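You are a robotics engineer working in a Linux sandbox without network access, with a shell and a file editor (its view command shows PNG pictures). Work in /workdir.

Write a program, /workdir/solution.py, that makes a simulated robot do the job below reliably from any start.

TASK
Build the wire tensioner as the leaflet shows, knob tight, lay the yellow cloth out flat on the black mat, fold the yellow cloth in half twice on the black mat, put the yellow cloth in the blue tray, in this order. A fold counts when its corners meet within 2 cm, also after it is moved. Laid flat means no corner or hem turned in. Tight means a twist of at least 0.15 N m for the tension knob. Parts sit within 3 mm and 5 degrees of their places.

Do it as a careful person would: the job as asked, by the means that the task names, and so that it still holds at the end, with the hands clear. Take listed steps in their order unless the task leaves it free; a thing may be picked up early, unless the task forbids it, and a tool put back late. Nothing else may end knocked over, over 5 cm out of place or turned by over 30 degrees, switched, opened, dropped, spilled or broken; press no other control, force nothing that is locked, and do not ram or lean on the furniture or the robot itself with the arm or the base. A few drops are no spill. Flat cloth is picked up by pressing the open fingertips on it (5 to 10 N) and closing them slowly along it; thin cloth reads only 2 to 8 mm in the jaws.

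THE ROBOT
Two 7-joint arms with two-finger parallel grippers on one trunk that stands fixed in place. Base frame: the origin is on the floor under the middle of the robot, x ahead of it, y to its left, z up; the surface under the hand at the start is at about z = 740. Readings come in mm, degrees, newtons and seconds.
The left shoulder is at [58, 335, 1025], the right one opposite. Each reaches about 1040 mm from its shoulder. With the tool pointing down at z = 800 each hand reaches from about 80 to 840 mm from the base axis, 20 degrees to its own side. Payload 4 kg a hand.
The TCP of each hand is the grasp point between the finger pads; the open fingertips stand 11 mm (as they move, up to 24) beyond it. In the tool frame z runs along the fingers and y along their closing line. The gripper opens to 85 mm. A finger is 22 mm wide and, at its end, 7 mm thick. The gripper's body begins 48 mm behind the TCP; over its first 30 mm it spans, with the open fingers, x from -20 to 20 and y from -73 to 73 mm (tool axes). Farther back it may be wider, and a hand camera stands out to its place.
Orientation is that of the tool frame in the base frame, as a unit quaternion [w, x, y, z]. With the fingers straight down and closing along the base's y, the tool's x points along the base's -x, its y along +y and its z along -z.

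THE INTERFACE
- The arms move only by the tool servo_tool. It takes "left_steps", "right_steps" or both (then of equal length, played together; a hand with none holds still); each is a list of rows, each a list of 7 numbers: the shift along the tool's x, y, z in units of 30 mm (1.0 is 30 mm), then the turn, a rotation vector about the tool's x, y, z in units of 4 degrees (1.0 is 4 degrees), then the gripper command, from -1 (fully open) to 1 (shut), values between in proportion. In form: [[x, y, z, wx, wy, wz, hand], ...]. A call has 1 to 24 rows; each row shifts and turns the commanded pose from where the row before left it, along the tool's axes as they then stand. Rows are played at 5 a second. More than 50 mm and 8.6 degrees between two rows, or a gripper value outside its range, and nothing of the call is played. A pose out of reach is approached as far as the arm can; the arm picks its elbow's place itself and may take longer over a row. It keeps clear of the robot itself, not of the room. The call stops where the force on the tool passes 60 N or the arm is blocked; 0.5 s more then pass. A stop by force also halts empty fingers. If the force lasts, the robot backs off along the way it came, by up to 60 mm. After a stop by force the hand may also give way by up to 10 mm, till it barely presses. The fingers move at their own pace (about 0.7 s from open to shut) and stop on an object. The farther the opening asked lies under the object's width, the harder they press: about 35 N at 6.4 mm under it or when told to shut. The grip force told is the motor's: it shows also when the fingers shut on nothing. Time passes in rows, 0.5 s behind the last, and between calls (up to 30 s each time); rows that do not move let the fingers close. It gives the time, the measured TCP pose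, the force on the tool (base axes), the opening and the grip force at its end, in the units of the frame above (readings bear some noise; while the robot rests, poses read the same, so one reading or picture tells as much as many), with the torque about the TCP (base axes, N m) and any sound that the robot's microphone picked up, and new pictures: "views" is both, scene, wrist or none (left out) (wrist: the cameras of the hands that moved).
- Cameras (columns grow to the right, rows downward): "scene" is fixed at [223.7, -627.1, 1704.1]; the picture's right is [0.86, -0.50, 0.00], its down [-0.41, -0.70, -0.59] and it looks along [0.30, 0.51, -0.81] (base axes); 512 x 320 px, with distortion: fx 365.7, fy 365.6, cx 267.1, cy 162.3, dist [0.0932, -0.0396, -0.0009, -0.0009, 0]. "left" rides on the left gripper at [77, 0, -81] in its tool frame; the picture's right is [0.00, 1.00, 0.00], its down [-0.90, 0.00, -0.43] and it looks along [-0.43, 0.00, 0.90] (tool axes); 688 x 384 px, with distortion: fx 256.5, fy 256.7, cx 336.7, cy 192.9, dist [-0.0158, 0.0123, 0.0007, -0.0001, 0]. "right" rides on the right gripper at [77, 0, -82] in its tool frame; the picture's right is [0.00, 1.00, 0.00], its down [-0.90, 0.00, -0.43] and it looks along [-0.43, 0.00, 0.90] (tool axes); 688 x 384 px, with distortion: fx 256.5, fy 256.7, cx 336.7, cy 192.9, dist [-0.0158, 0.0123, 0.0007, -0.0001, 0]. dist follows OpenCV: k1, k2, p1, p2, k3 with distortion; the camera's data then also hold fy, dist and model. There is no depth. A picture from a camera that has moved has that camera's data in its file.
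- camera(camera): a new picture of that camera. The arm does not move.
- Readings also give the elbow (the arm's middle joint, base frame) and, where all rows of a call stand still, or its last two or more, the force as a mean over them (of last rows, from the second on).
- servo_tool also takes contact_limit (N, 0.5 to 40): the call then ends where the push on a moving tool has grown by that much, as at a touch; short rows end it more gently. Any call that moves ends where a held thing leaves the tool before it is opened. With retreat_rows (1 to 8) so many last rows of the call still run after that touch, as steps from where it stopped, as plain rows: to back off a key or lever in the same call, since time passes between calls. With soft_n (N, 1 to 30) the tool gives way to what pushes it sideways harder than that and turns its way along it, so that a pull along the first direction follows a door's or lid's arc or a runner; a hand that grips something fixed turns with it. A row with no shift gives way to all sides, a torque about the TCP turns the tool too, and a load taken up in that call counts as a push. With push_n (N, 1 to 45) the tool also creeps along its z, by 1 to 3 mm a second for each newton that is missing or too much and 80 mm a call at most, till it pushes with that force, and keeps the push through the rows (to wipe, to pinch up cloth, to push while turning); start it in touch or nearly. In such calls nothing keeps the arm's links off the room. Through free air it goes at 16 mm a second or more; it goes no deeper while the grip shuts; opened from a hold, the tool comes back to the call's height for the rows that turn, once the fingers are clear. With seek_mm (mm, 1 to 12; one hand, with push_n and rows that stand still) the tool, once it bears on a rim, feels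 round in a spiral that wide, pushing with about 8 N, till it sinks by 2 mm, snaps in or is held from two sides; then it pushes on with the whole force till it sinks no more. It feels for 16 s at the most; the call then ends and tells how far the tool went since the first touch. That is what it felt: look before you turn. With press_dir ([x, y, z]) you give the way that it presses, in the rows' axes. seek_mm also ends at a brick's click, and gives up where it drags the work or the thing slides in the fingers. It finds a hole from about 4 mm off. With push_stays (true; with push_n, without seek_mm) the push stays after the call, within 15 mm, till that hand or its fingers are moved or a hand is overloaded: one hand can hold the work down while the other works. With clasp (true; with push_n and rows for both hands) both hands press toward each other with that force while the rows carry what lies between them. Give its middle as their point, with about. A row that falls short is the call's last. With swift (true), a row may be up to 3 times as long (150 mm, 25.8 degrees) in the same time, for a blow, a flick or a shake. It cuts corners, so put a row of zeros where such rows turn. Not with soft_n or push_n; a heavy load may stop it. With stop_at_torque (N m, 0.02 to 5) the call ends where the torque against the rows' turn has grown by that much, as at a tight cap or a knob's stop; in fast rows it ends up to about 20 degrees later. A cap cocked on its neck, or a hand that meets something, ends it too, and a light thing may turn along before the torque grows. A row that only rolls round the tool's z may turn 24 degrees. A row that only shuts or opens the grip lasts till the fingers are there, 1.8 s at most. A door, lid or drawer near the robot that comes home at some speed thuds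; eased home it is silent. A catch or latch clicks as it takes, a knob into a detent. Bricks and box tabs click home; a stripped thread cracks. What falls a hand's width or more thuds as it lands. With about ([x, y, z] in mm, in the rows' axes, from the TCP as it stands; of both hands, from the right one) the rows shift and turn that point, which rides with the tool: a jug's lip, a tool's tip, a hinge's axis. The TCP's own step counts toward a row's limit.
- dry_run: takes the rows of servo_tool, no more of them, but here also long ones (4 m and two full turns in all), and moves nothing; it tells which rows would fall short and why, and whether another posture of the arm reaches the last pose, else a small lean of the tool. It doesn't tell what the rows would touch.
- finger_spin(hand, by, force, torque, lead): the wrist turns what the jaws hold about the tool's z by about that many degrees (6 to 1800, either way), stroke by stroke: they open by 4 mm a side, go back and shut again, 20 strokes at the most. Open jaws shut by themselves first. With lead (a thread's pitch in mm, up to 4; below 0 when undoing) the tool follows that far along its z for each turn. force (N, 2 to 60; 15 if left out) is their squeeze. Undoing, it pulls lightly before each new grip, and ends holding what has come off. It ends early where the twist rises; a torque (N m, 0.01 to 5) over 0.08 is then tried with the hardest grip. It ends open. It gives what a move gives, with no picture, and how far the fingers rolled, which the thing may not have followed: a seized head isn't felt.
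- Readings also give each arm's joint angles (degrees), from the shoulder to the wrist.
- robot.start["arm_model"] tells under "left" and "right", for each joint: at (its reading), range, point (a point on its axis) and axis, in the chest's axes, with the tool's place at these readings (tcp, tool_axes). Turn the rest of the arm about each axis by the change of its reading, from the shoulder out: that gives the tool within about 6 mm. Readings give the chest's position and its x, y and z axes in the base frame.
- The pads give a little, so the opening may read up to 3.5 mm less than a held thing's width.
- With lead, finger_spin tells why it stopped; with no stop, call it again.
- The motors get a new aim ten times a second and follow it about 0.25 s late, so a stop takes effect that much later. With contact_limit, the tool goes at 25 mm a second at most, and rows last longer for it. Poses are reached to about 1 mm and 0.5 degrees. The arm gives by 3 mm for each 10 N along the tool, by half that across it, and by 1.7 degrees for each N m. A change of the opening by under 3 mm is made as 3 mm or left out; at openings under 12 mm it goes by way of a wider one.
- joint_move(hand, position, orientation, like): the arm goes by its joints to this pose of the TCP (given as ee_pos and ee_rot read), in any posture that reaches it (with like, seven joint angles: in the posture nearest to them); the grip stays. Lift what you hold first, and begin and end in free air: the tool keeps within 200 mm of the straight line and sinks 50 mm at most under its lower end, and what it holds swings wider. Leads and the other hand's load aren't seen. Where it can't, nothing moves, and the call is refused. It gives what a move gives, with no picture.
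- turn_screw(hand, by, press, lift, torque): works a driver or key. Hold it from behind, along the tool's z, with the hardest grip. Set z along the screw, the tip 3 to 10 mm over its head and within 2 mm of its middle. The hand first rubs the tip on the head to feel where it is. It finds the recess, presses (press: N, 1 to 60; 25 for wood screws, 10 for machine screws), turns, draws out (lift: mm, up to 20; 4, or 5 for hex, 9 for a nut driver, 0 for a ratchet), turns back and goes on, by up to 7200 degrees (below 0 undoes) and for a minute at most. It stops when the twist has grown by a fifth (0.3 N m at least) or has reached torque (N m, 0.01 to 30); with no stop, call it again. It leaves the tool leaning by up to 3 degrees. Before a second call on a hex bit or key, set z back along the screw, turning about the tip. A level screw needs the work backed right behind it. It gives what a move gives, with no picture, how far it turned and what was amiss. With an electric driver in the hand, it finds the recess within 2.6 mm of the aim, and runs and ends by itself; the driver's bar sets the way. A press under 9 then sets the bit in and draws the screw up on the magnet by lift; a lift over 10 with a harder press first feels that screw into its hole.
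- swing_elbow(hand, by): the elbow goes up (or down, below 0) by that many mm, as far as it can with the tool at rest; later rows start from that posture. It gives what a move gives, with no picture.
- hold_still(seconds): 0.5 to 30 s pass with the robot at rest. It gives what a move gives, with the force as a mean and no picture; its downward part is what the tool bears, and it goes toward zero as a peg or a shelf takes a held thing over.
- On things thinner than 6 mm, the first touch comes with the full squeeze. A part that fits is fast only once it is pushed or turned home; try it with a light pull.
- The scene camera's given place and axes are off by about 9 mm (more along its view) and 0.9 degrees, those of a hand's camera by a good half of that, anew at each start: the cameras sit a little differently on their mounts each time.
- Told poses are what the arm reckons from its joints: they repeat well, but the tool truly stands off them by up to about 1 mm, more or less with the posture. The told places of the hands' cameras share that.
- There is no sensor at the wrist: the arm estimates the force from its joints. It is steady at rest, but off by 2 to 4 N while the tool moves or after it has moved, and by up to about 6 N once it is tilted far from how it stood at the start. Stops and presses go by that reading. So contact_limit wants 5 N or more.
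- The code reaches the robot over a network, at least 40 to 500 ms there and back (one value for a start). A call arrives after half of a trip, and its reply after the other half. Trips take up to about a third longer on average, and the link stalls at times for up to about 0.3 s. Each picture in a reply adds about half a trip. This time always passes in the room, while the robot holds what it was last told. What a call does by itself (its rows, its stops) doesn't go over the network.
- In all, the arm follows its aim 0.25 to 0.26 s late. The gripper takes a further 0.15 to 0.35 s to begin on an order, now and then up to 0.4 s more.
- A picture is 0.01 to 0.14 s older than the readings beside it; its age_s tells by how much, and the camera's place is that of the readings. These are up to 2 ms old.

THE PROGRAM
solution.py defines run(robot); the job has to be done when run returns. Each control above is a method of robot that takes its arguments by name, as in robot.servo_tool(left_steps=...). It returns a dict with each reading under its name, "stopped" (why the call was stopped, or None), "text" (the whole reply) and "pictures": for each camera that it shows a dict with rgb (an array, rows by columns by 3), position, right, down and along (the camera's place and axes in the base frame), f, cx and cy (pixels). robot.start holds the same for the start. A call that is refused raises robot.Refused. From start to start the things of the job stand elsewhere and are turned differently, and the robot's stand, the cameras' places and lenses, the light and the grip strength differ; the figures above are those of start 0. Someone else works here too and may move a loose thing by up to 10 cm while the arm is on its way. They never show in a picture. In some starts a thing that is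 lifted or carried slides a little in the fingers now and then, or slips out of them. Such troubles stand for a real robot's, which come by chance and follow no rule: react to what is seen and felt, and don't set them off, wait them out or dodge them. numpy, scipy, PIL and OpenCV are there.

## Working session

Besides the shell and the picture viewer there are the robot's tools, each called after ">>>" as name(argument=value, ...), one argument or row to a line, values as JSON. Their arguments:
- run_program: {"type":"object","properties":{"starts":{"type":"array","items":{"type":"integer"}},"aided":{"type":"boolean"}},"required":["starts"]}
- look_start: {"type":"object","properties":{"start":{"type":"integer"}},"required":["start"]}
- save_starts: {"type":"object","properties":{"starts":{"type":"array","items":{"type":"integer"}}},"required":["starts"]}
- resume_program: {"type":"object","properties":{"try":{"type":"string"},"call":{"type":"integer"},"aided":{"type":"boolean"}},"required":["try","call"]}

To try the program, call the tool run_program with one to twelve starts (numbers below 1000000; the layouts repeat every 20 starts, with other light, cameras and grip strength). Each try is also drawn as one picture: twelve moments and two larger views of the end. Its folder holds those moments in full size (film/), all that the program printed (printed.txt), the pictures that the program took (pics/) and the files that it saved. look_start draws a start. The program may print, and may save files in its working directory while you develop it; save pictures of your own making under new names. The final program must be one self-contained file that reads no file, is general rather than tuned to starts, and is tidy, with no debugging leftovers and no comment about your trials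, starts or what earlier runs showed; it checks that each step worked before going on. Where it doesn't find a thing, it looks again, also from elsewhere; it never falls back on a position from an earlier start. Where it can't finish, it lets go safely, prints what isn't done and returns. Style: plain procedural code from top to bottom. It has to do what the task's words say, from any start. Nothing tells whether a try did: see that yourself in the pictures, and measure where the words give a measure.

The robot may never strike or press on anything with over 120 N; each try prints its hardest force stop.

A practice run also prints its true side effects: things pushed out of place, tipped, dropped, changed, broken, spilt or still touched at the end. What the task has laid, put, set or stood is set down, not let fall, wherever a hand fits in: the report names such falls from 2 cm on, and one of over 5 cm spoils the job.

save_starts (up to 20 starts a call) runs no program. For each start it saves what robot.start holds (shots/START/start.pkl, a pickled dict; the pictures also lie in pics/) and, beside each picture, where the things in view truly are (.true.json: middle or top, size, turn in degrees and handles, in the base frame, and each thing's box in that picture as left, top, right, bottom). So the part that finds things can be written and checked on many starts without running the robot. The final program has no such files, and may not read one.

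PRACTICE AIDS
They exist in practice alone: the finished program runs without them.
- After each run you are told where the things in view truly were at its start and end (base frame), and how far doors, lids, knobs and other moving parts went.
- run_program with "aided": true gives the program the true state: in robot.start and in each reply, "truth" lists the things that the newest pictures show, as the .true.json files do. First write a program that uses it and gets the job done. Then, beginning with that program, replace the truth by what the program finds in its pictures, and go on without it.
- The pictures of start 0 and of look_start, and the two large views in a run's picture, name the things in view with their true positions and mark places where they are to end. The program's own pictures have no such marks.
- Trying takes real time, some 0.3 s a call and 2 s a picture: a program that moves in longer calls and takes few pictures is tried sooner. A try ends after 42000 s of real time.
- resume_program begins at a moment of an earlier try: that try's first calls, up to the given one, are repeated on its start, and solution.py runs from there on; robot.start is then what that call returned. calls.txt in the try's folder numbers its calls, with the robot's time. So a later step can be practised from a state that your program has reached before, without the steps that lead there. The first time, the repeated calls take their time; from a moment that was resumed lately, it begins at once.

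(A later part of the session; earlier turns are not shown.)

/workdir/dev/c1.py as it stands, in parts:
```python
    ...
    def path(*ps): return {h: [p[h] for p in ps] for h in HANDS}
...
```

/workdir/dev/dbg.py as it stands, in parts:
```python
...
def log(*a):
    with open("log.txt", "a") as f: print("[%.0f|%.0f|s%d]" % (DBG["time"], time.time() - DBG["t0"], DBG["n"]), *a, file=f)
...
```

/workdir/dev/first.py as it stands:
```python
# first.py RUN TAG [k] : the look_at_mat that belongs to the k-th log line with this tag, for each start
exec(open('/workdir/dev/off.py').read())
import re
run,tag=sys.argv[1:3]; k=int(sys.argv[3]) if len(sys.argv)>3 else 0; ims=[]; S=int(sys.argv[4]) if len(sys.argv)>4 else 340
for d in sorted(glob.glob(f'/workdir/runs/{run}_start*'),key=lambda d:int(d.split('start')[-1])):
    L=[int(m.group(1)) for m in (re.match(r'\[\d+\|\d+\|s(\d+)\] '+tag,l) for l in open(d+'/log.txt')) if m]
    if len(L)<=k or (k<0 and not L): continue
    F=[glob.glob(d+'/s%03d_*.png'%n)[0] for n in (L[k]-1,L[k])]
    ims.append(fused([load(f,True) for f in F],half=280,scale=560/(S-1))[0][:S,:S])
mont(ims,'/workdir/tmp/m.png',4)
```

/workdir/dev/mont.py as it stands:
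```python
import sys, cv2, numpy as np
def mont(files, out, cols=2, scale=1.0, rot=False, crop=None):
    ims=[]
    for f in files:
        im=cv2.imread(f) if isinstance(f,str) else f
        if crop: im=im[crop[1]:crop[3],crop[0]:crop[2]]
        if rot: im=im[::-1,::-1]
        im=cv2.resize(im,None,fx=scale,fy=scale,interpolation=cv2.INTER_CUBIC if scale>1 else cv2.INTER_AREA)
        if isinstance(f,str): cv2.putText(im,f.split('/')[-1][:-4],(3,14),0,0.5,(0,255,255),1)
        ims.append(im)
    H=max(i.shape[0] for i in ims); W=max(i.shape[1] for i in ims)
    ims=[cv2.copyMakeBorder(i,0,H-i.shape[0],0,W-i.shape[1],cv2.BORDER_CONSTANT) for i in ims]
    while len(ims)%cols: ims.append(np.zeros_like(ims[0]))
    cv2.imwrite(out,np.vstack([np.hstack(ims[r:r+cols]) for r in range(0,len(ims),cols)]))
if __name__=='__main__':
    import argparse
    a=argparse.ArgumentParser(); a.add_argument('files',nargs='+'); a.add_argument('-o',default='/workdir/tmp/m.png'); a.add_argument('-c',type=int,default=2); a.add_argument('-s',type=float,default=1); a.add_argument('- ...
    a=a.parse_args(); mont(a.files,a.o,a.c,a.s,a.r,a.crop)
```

View /workdir/tmp/m.png

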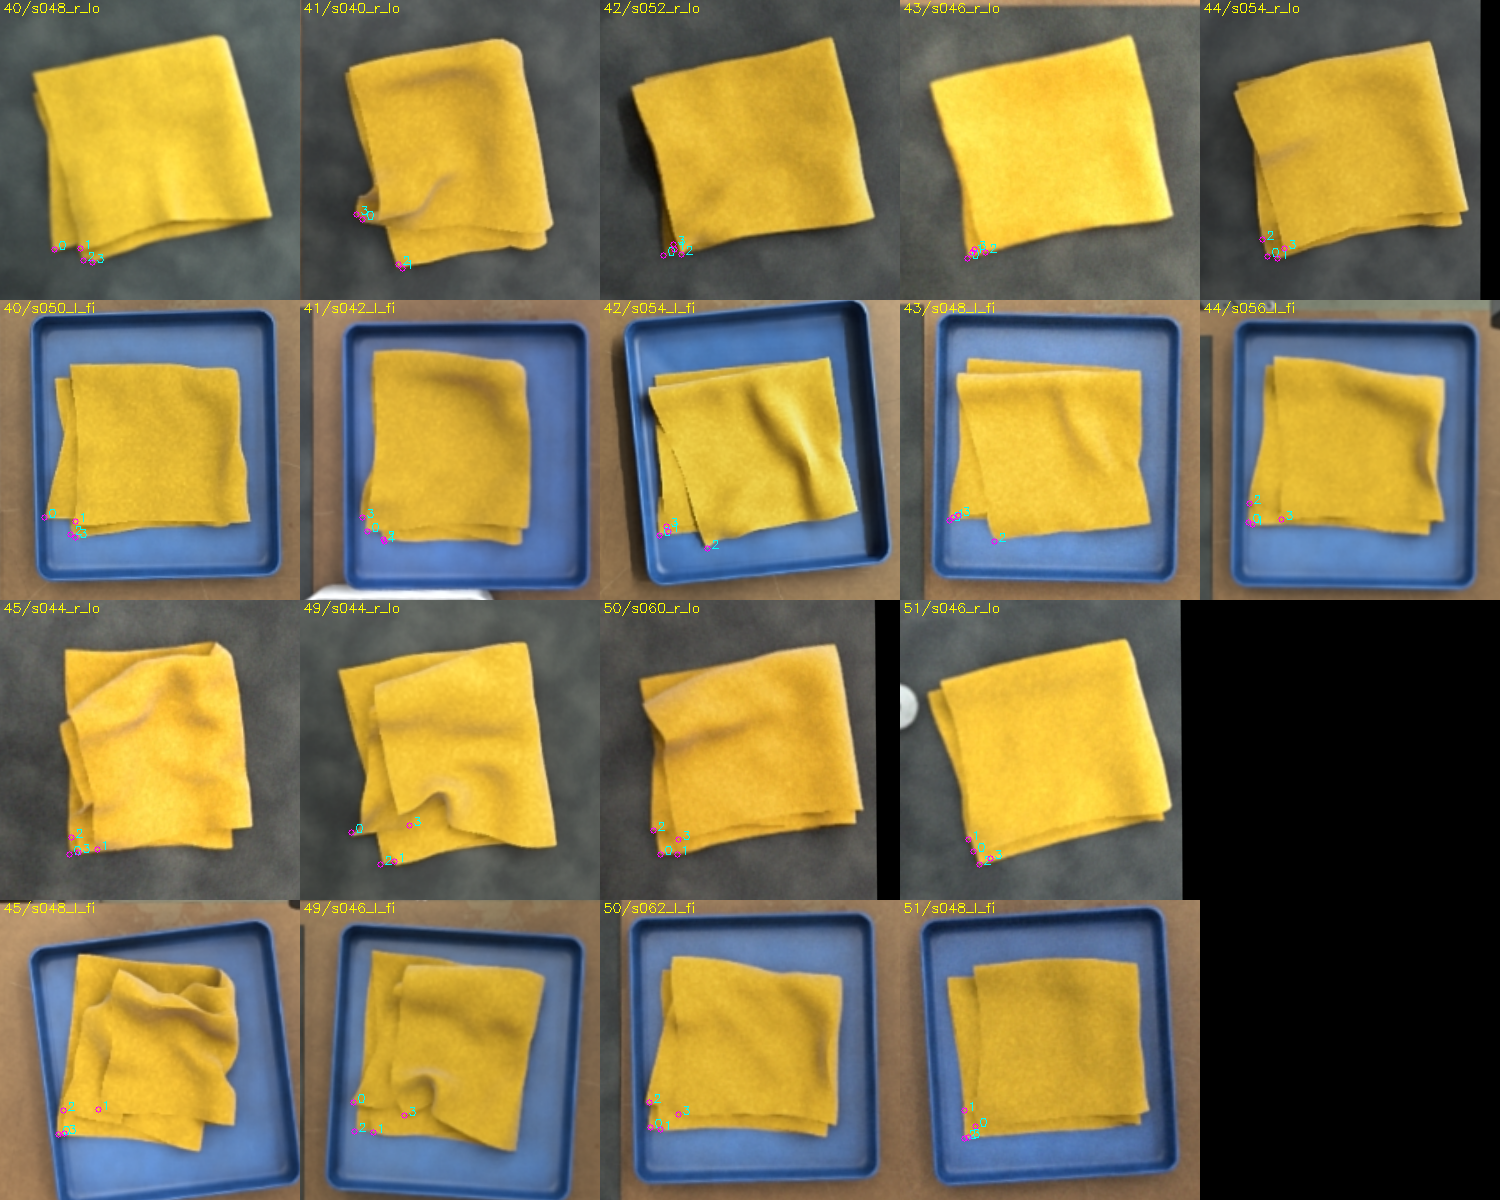

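```bash
cd /workdir/dev && cat > er.py <<'E'
# er.py RUN: corner offsets by stage, in the strip's frame (u = far, v = left), layers named by where they lay when flat
import sys,glob,re,numpy as np
for d in sorted(glob.glob(f'/workdir/runs/{sys.argv[1]}_start*'),key=lambda d:int(d.split('start')[-1])):
    flat=None; out=[]
    for l in open(d+'/log.txt'):
        m=re.match(r'\[\d+\|\d+\|s(\d+)\] (\w+) (\[\[.*?\]\]) (\S+) (\S+) (\[.*\])',l)
        if not m: continue
        c=np.array(eval(m.group(3)),float); tag=m.group(2)
        if tag=='VIEW': flat=c; continue
        if tag=='hang':
            mid=flat[:,:2].mean(0); q=flat[:,:2]-mid
            # layers from the bottom: near right, far right, far left, near left
            order=[int(np.argmax(q@k)) for k in ((-1,-1),(1,-1),(1,1),(-1,1))]; W=round(np.linalg.norm(c[order[0]]-c[order[3]]),-1)
            out.append('\n  W%d'%W)
        c=c[order]
        if tag in('hang','FOLD1'):
            v=(c[2]+c[3]-c[0]-c[1])[:2]; v/=np.linalg.norm(v); u=np.array([v[1],-v[0]])
        R=np.array([[*u,0],[*v,0],[0,0,1]])
        if tag=='TRAY': R=np.eye(3)
        f=lambda a,n=2:'(%s)'%','.join('%d'%round(x) for x in (R@a)[:n])
        if tag=='hang': out.append('hang R%s L%s'%(f(c[1]-c[0],3),f(c[2]-c[3],3)))
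        elif tag in('FOLD1','raised','over'): out.append('%s R%s L%s'%(tag,f(c[1]-c[0]),f(c[2]-c[3],2 if tag=='FOLD1' else 3)))
        else: out.append('%s%s %s%s%s %s'%('\n   ' if tag=='end' else '',tag,f(c[1]-c[0]),f(c[2]-c[0]),f(c[3]-c[0]),m.group(6) if tag=='end' else ''))
    if out: print(d.split('start')[-1],' | '.join(out))
E
python3 er.py 047
```

```text
40 
  W330 | hang R(7,4,-2) L(3,10,-4) | FOLD1 R(3,5) L(7,10) | raised R(4,6) L(2,1,2) | over R(4,7) L(0,-15,16) | 
   end (3,8)(-3,24)(-7,41) [2.7, 85.2] | FOLD2 (3,8)(-13,-22)(-10,0)  | TRAY (3,4)(-16,-25)(-12,4) 
41 
  W300 | hang R(4,1,9) L(10,-9,6) | FOLD1 R(-6,-2) L(-1,-9) | raised R(-5,-2) L(1,-10,3) | over R(-5,-2) L(-19,-15,-11) | 
   end (-3,-2)(-58,-5)(-45,-8) [2.8, 84.8] | FOLD2 (-3,-2)(-51,-30)(-46,-25)  | TRAY (-2,-1)(-23,-21)(-10,-16) 
42 
  W330 | hang R(-2,-17,-2) L(3,-6,1) | FOLD1 R(4,-11) L(2,-10) | raised R(3,-10) L(6,-9,4) | over R(4,-9) L(-7,2,-1) | 
   end (4,-9)(-12,8)(-11,9) [2.9, 85.1] | FOLD2 (3,-10)(-4,0)(5,5)  | TRAY (4,-9)(-4,-2)(16,36) 
43 
  W330 | hang R(3,-5,-1) L(1,2,-4) | FOLD1 R(3,-4) L(4,1) | raised R(3,-4) L(1,1,0) | over R(4,-4) L(-1,-2,5) | 
   end (4,-5)(-6,11)(-8,18) [3.1, 85.3] | FOLD2 (4,-5)(-3,2)(2,11)  | TRAY (3,-4)(-2,4)(23,38) 
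44 
  W340 | hang R(6,10,0) L(5,1,2) | FOLD1 R(4,8) L(2,4) | raised R(4,10) L(3,4,5) | over R(3,9) L(-2,-24,3) | 
   end (3,9)(-21,8)(-23,74) [2.9, 84.7] | FOLD2 (3,8)(-14,-2)(-5,15)  | TRAY (2,4)(-18,1)(-3,31) 
45 
  W300 | hang R(-3,7,0) L(1,8,0) | FOLD1 R(0,7) L(0,9) | raised R(0,7) L(1,7,0) | over R(0,6) L(2,-8,13) | 
   end (0,6)(-10,15)(-7,26) [3.2, 85.3] | FOLD2 (0,7)(-14,3)(0,23)  | TRAY (-1,6)(-22,5)(-23,38) 
49 
  W300 | hang R(7,12,2) L(14,9,-1) | FOLD1 R(-1,13) L(1,9) | raised R(-1,13) L(6,9,7) | over R(0,12) L(8,0,20) | 
   end (0,12)(-24,-2)(-34,33) [2.4, 85.2] | FOLD2 (-1,12)(-31,-19)(-28,30)  | TRAY (1,17)(-27,-1)(-15,46) 
50 
  W340 | hang R(-1,15,1) L(2,8,-3) | FOLD1 R(2,14) L(3,7) | raised R(1,14) L(12,9,9) | over R(2,14) L(-3,-10,11) | 
   end (2,14)(-16,15)(-15,21) [3.3, 85.1] | FOLD2 (2,14)(-21,-3)(-10,17)  | TRAY (1,9)(-24,-1)(-13,26) 
51 
  W340 | hang R(3,-15,4) L(5,-16,0) | FOLD1 R(2,-10) L(2,-16) | raised R(3,-10) L(8,-14,3) | over R(4,-10) L(-10,3,-12) | 
   end (4,-10)(-13,19)(0,27) [2.4, 85.2] | FOLD2 (3,-10)(-19,-15)(-8,-13)  | TRAY (1,-4)(-25,-4)(-10,6) 
```

```bash
cd /workdir/dev && python3 first.py 047 FOLD1 0 380
```

```text
(no output)
```

View /workdir/tmp/m.png

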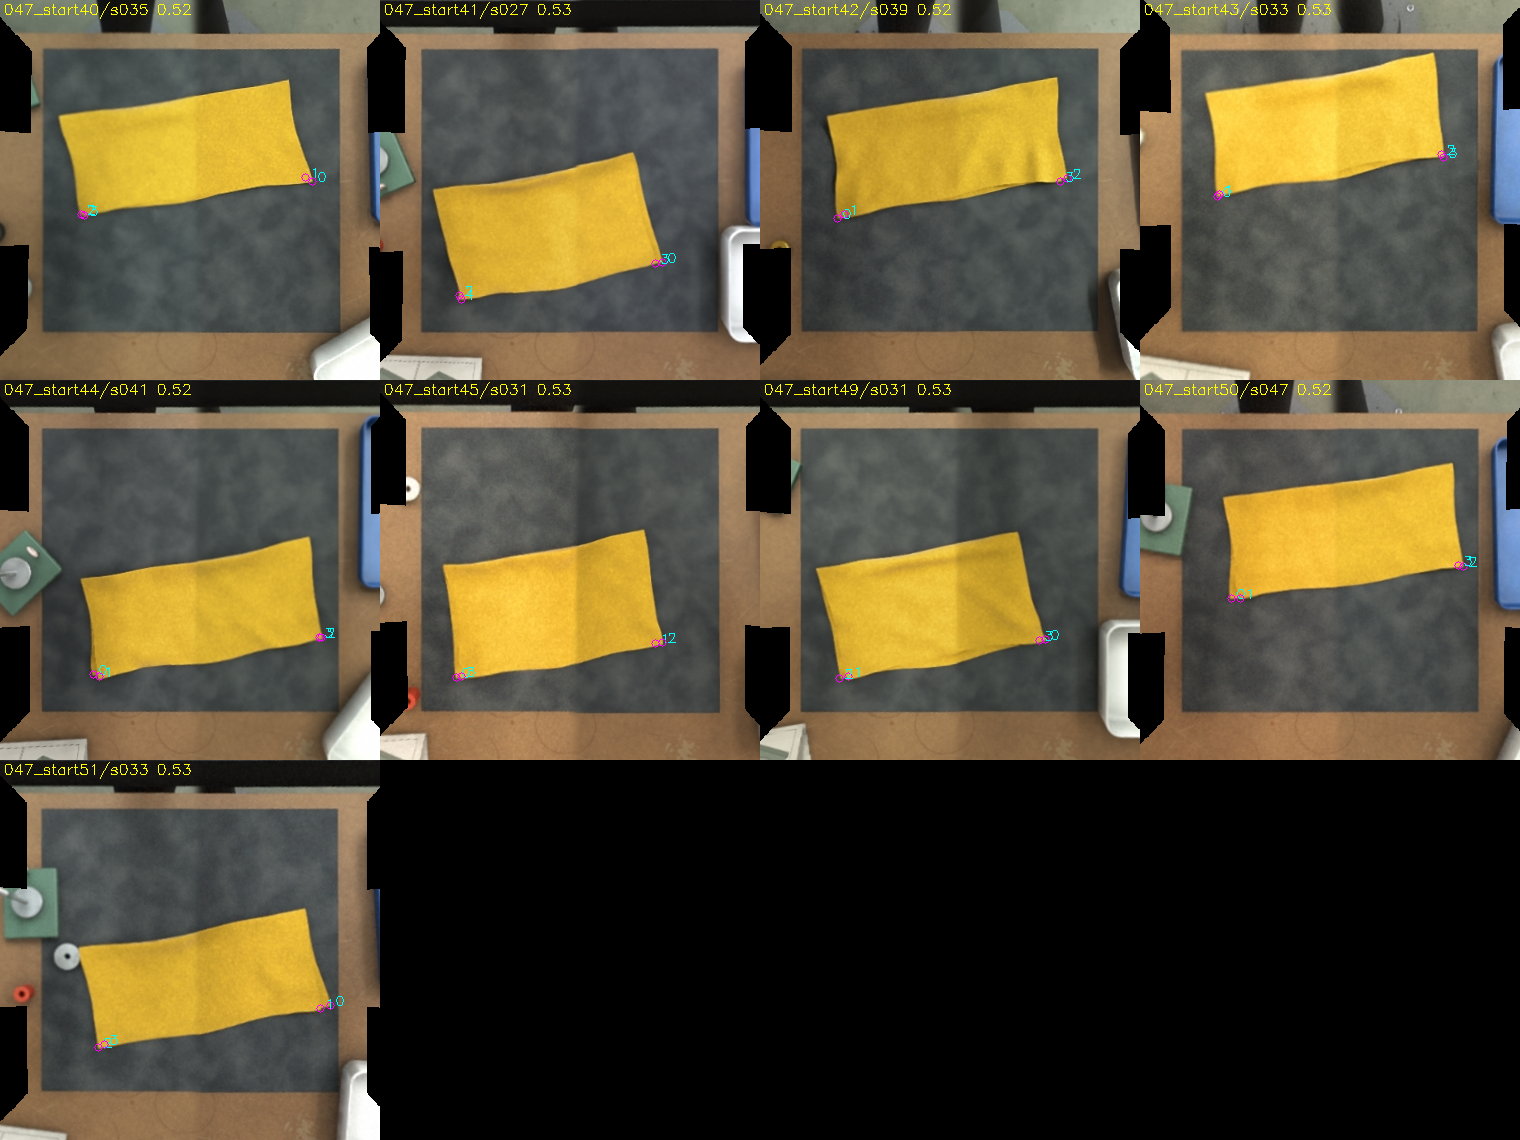

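```bash
cd /workdir/dev && cat > sh.py <<'E'
import sys,glob,re,numpy as np
for run in sys.argv[1:]:
  for d in sorted(glob.glob(f'/workdir/runs/{run}_start*'),key=lambda d:int(d.split('start')[-1])):
    flat=None; pin=None
    for l in open(d+'/log.txt'):
        if 'pinched' in l: pin=l
        m=re.match(r'\[\d+\|\d+\|s(\d+)\] (\w+) (\[\[.*?\]\]) (\S+) (\S+) (\[.*\])',l)
        if not m: continue
        c=np.array(eval(m.group(3)),float); tag=m.group(2)
        if tag=='VIEW': flat=c; continue
        if tag!='FOLD1': continue
        q=flat[:,:2]-flat[:,:2].mean(0); order=[int(np.argmax(q@k)) for k in ((-1,-1),(1,-1),(1,1),(-1,1))]
        F=flat[order][:,:2]; c=c[order][:,:2]
        v0=F[2]+F[3]-F[0]-F[1]; v0/=np.linalg.norm(v0); u0=np.array([v0[1],-v0[0]])
        v=(c[2]+c[3]-c[0]-c[1]); v/=np.linalg.norm(v); u=np.array([v[1],-v[0]])
        print(d[-10:],order,'flat shear R %.0f L %.0f'%((F[1]-F[0])@v0,(F[2]-F[3])@v0),'| depth %.0f %.0f'%((F[1]-F[0])@u0,(F[2]-F[3])@u0),'rot %.0f'%np.degrees(np.arctan2(u0[1],u0[0])),'| fold y R %.0f L %.0f  x R %.0f L %.0f'%((c[1]-c[0])@v,(c[2]-c[3])@v,(c[1]-c[0])@u,(c[2]-c[3])@u), re.findall(r"'(?:left|right)', ([\d.]+)",pin))
E
python3 sh.py 047 040
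```

```text
47_start40 [2, 3, 0, 1] flat shear R 2 L 4 | depth 297 299 rot 2 | fold y R 5 L 10  x R 3 L 7 ['3.3', '2.7']
47_start41 [1, 2, 3, 0] flat shear R 2 L -5 | depth 333 338 rot -1 | fold y R -2 L -9  x R -6 L -1 ['4.5', '3.6']
47_start42 [1, 0, 3, 2] flat shear R -7 L -9 | depth 300 301 rot 1 | fold y R -11 L -10  x R 4 L 2 ['2.9', '2.9']
47_start43 [1, 0, 3, 2] flat shear R -0 L 5 | depth 301 298 rot 0 | fold y R -4 L 1  x R 3 L 4 ['4.1', '4.4']
47_start44 [0, 1, 2, 3] flat shear R 2 L 3 | depth 300 298 rot -0 | fold y R 8 L 4  x R 4 L 2 ['2.5', '2.9']
47_start45 [0, 3, 2, 1] flat shear R 4 L 3 | depth 337 339 rot 4 | fold y R 7 L 9  x R 0 L -0 ['2.9', '2.9']
47_start49 [2, 1, 0, 3] flat shear R 10 L 12 | depth 336 335 rot 0 | fold y R 13 L 9  x R -1 L 1 ['2.0', '2.4']
47_start50 [0, 1, 2, 3] flat shear R 13 L 5 | depth 299 302 rot 1 | fold y R 14 L 7  x R 2 L 3 ['3.0', '3.0']
47_start51 [3, 2, 1, 0] flat shear R -9 L -12 | depth 300 300 rot 2 | fold y R -10 L -16  x R 2 L 2 ['2.8', '4.4']
40_start20 [2, 3, 0, 1] flat shear R 9 L 6 | depth 300 297 rot 2 | fold y R 9 L 8  x R 1 L 1 ['2.7', '2.3']
40_start22 [2, 1, 0, 3] flat shear R -2 L 8 | depth 333 332 rot -2 | fold y R 6 L 9  x R 0 L 8 ['2.9', '2.9']
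40_start23 [1, 0, 3, 2] flat shear R -2 L -0 | depth 297 301 rot -0 | fold y R 4 L -50  x R 1 L 1 ['2.3', '2.3']
40_start28 [1, 0, 3, 2] flat shear R -8 L -7 | depth 298 300 rot 0 | fold y R -8 L -4  x R 4 L 0 ['2.7', '2.7']
40_start32 [0, 3, 2, 1] flat shear R 9 L 1 | depth 338 332 rot 1 | fold y R 5 L 7  x R -2 L 32 ['2.7', '2.7']
40_start34 [1, 2, 3, 0] flat shear R -9 L -3 | depth 340 337 rot -1 | fold y R -6 L -5  x R 4 L -3 ['2.9', '2.9']
```

```bash
cd /workdir/dev
ls ../runs/047_start50/*.png | tail -16 | xargs -n1 basename | tr '\n' ' '; python3 - <<'E'
import cv2,glob,sys
sys.path.insert(0,'/workdir/dev')
from mont import mont
ims=[]
for s in (43,50):
    F=[f for f in sorted(glob.glob(f'/workdir/runs/047_start{s}/s*.png')) if any(k in f for k in('look_at_end','under','shut','flip','r_end'))]
    F=[F[i] for i in (0,1,2,4,7,8)]
    for f in F:
        im=cv2.imread(f)[:, 94:594].copy(); cv2.putText(im,f[-28:],(3,14),0,0.5,(0,255,255),1); ims.append(im)
mont(ims,'/workdir/tmp/m.png',3)
E
```

```text
s047_l_look_at_mat.png s048_r_look_at_mat.png s049_l_look_at_end.png s050_l_under.png s051_l_shut.png s052_l_flip.png s053_l_flip.png s054_l_flip.png s055_l_flip.png s056_r_look_at_end.png s057_l_end.png s058_r_end.png s059_l_look_at_mat.png s060_r_look_at_mat.png s061_l_find_tray.png s062_l_find_tray.png 
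```

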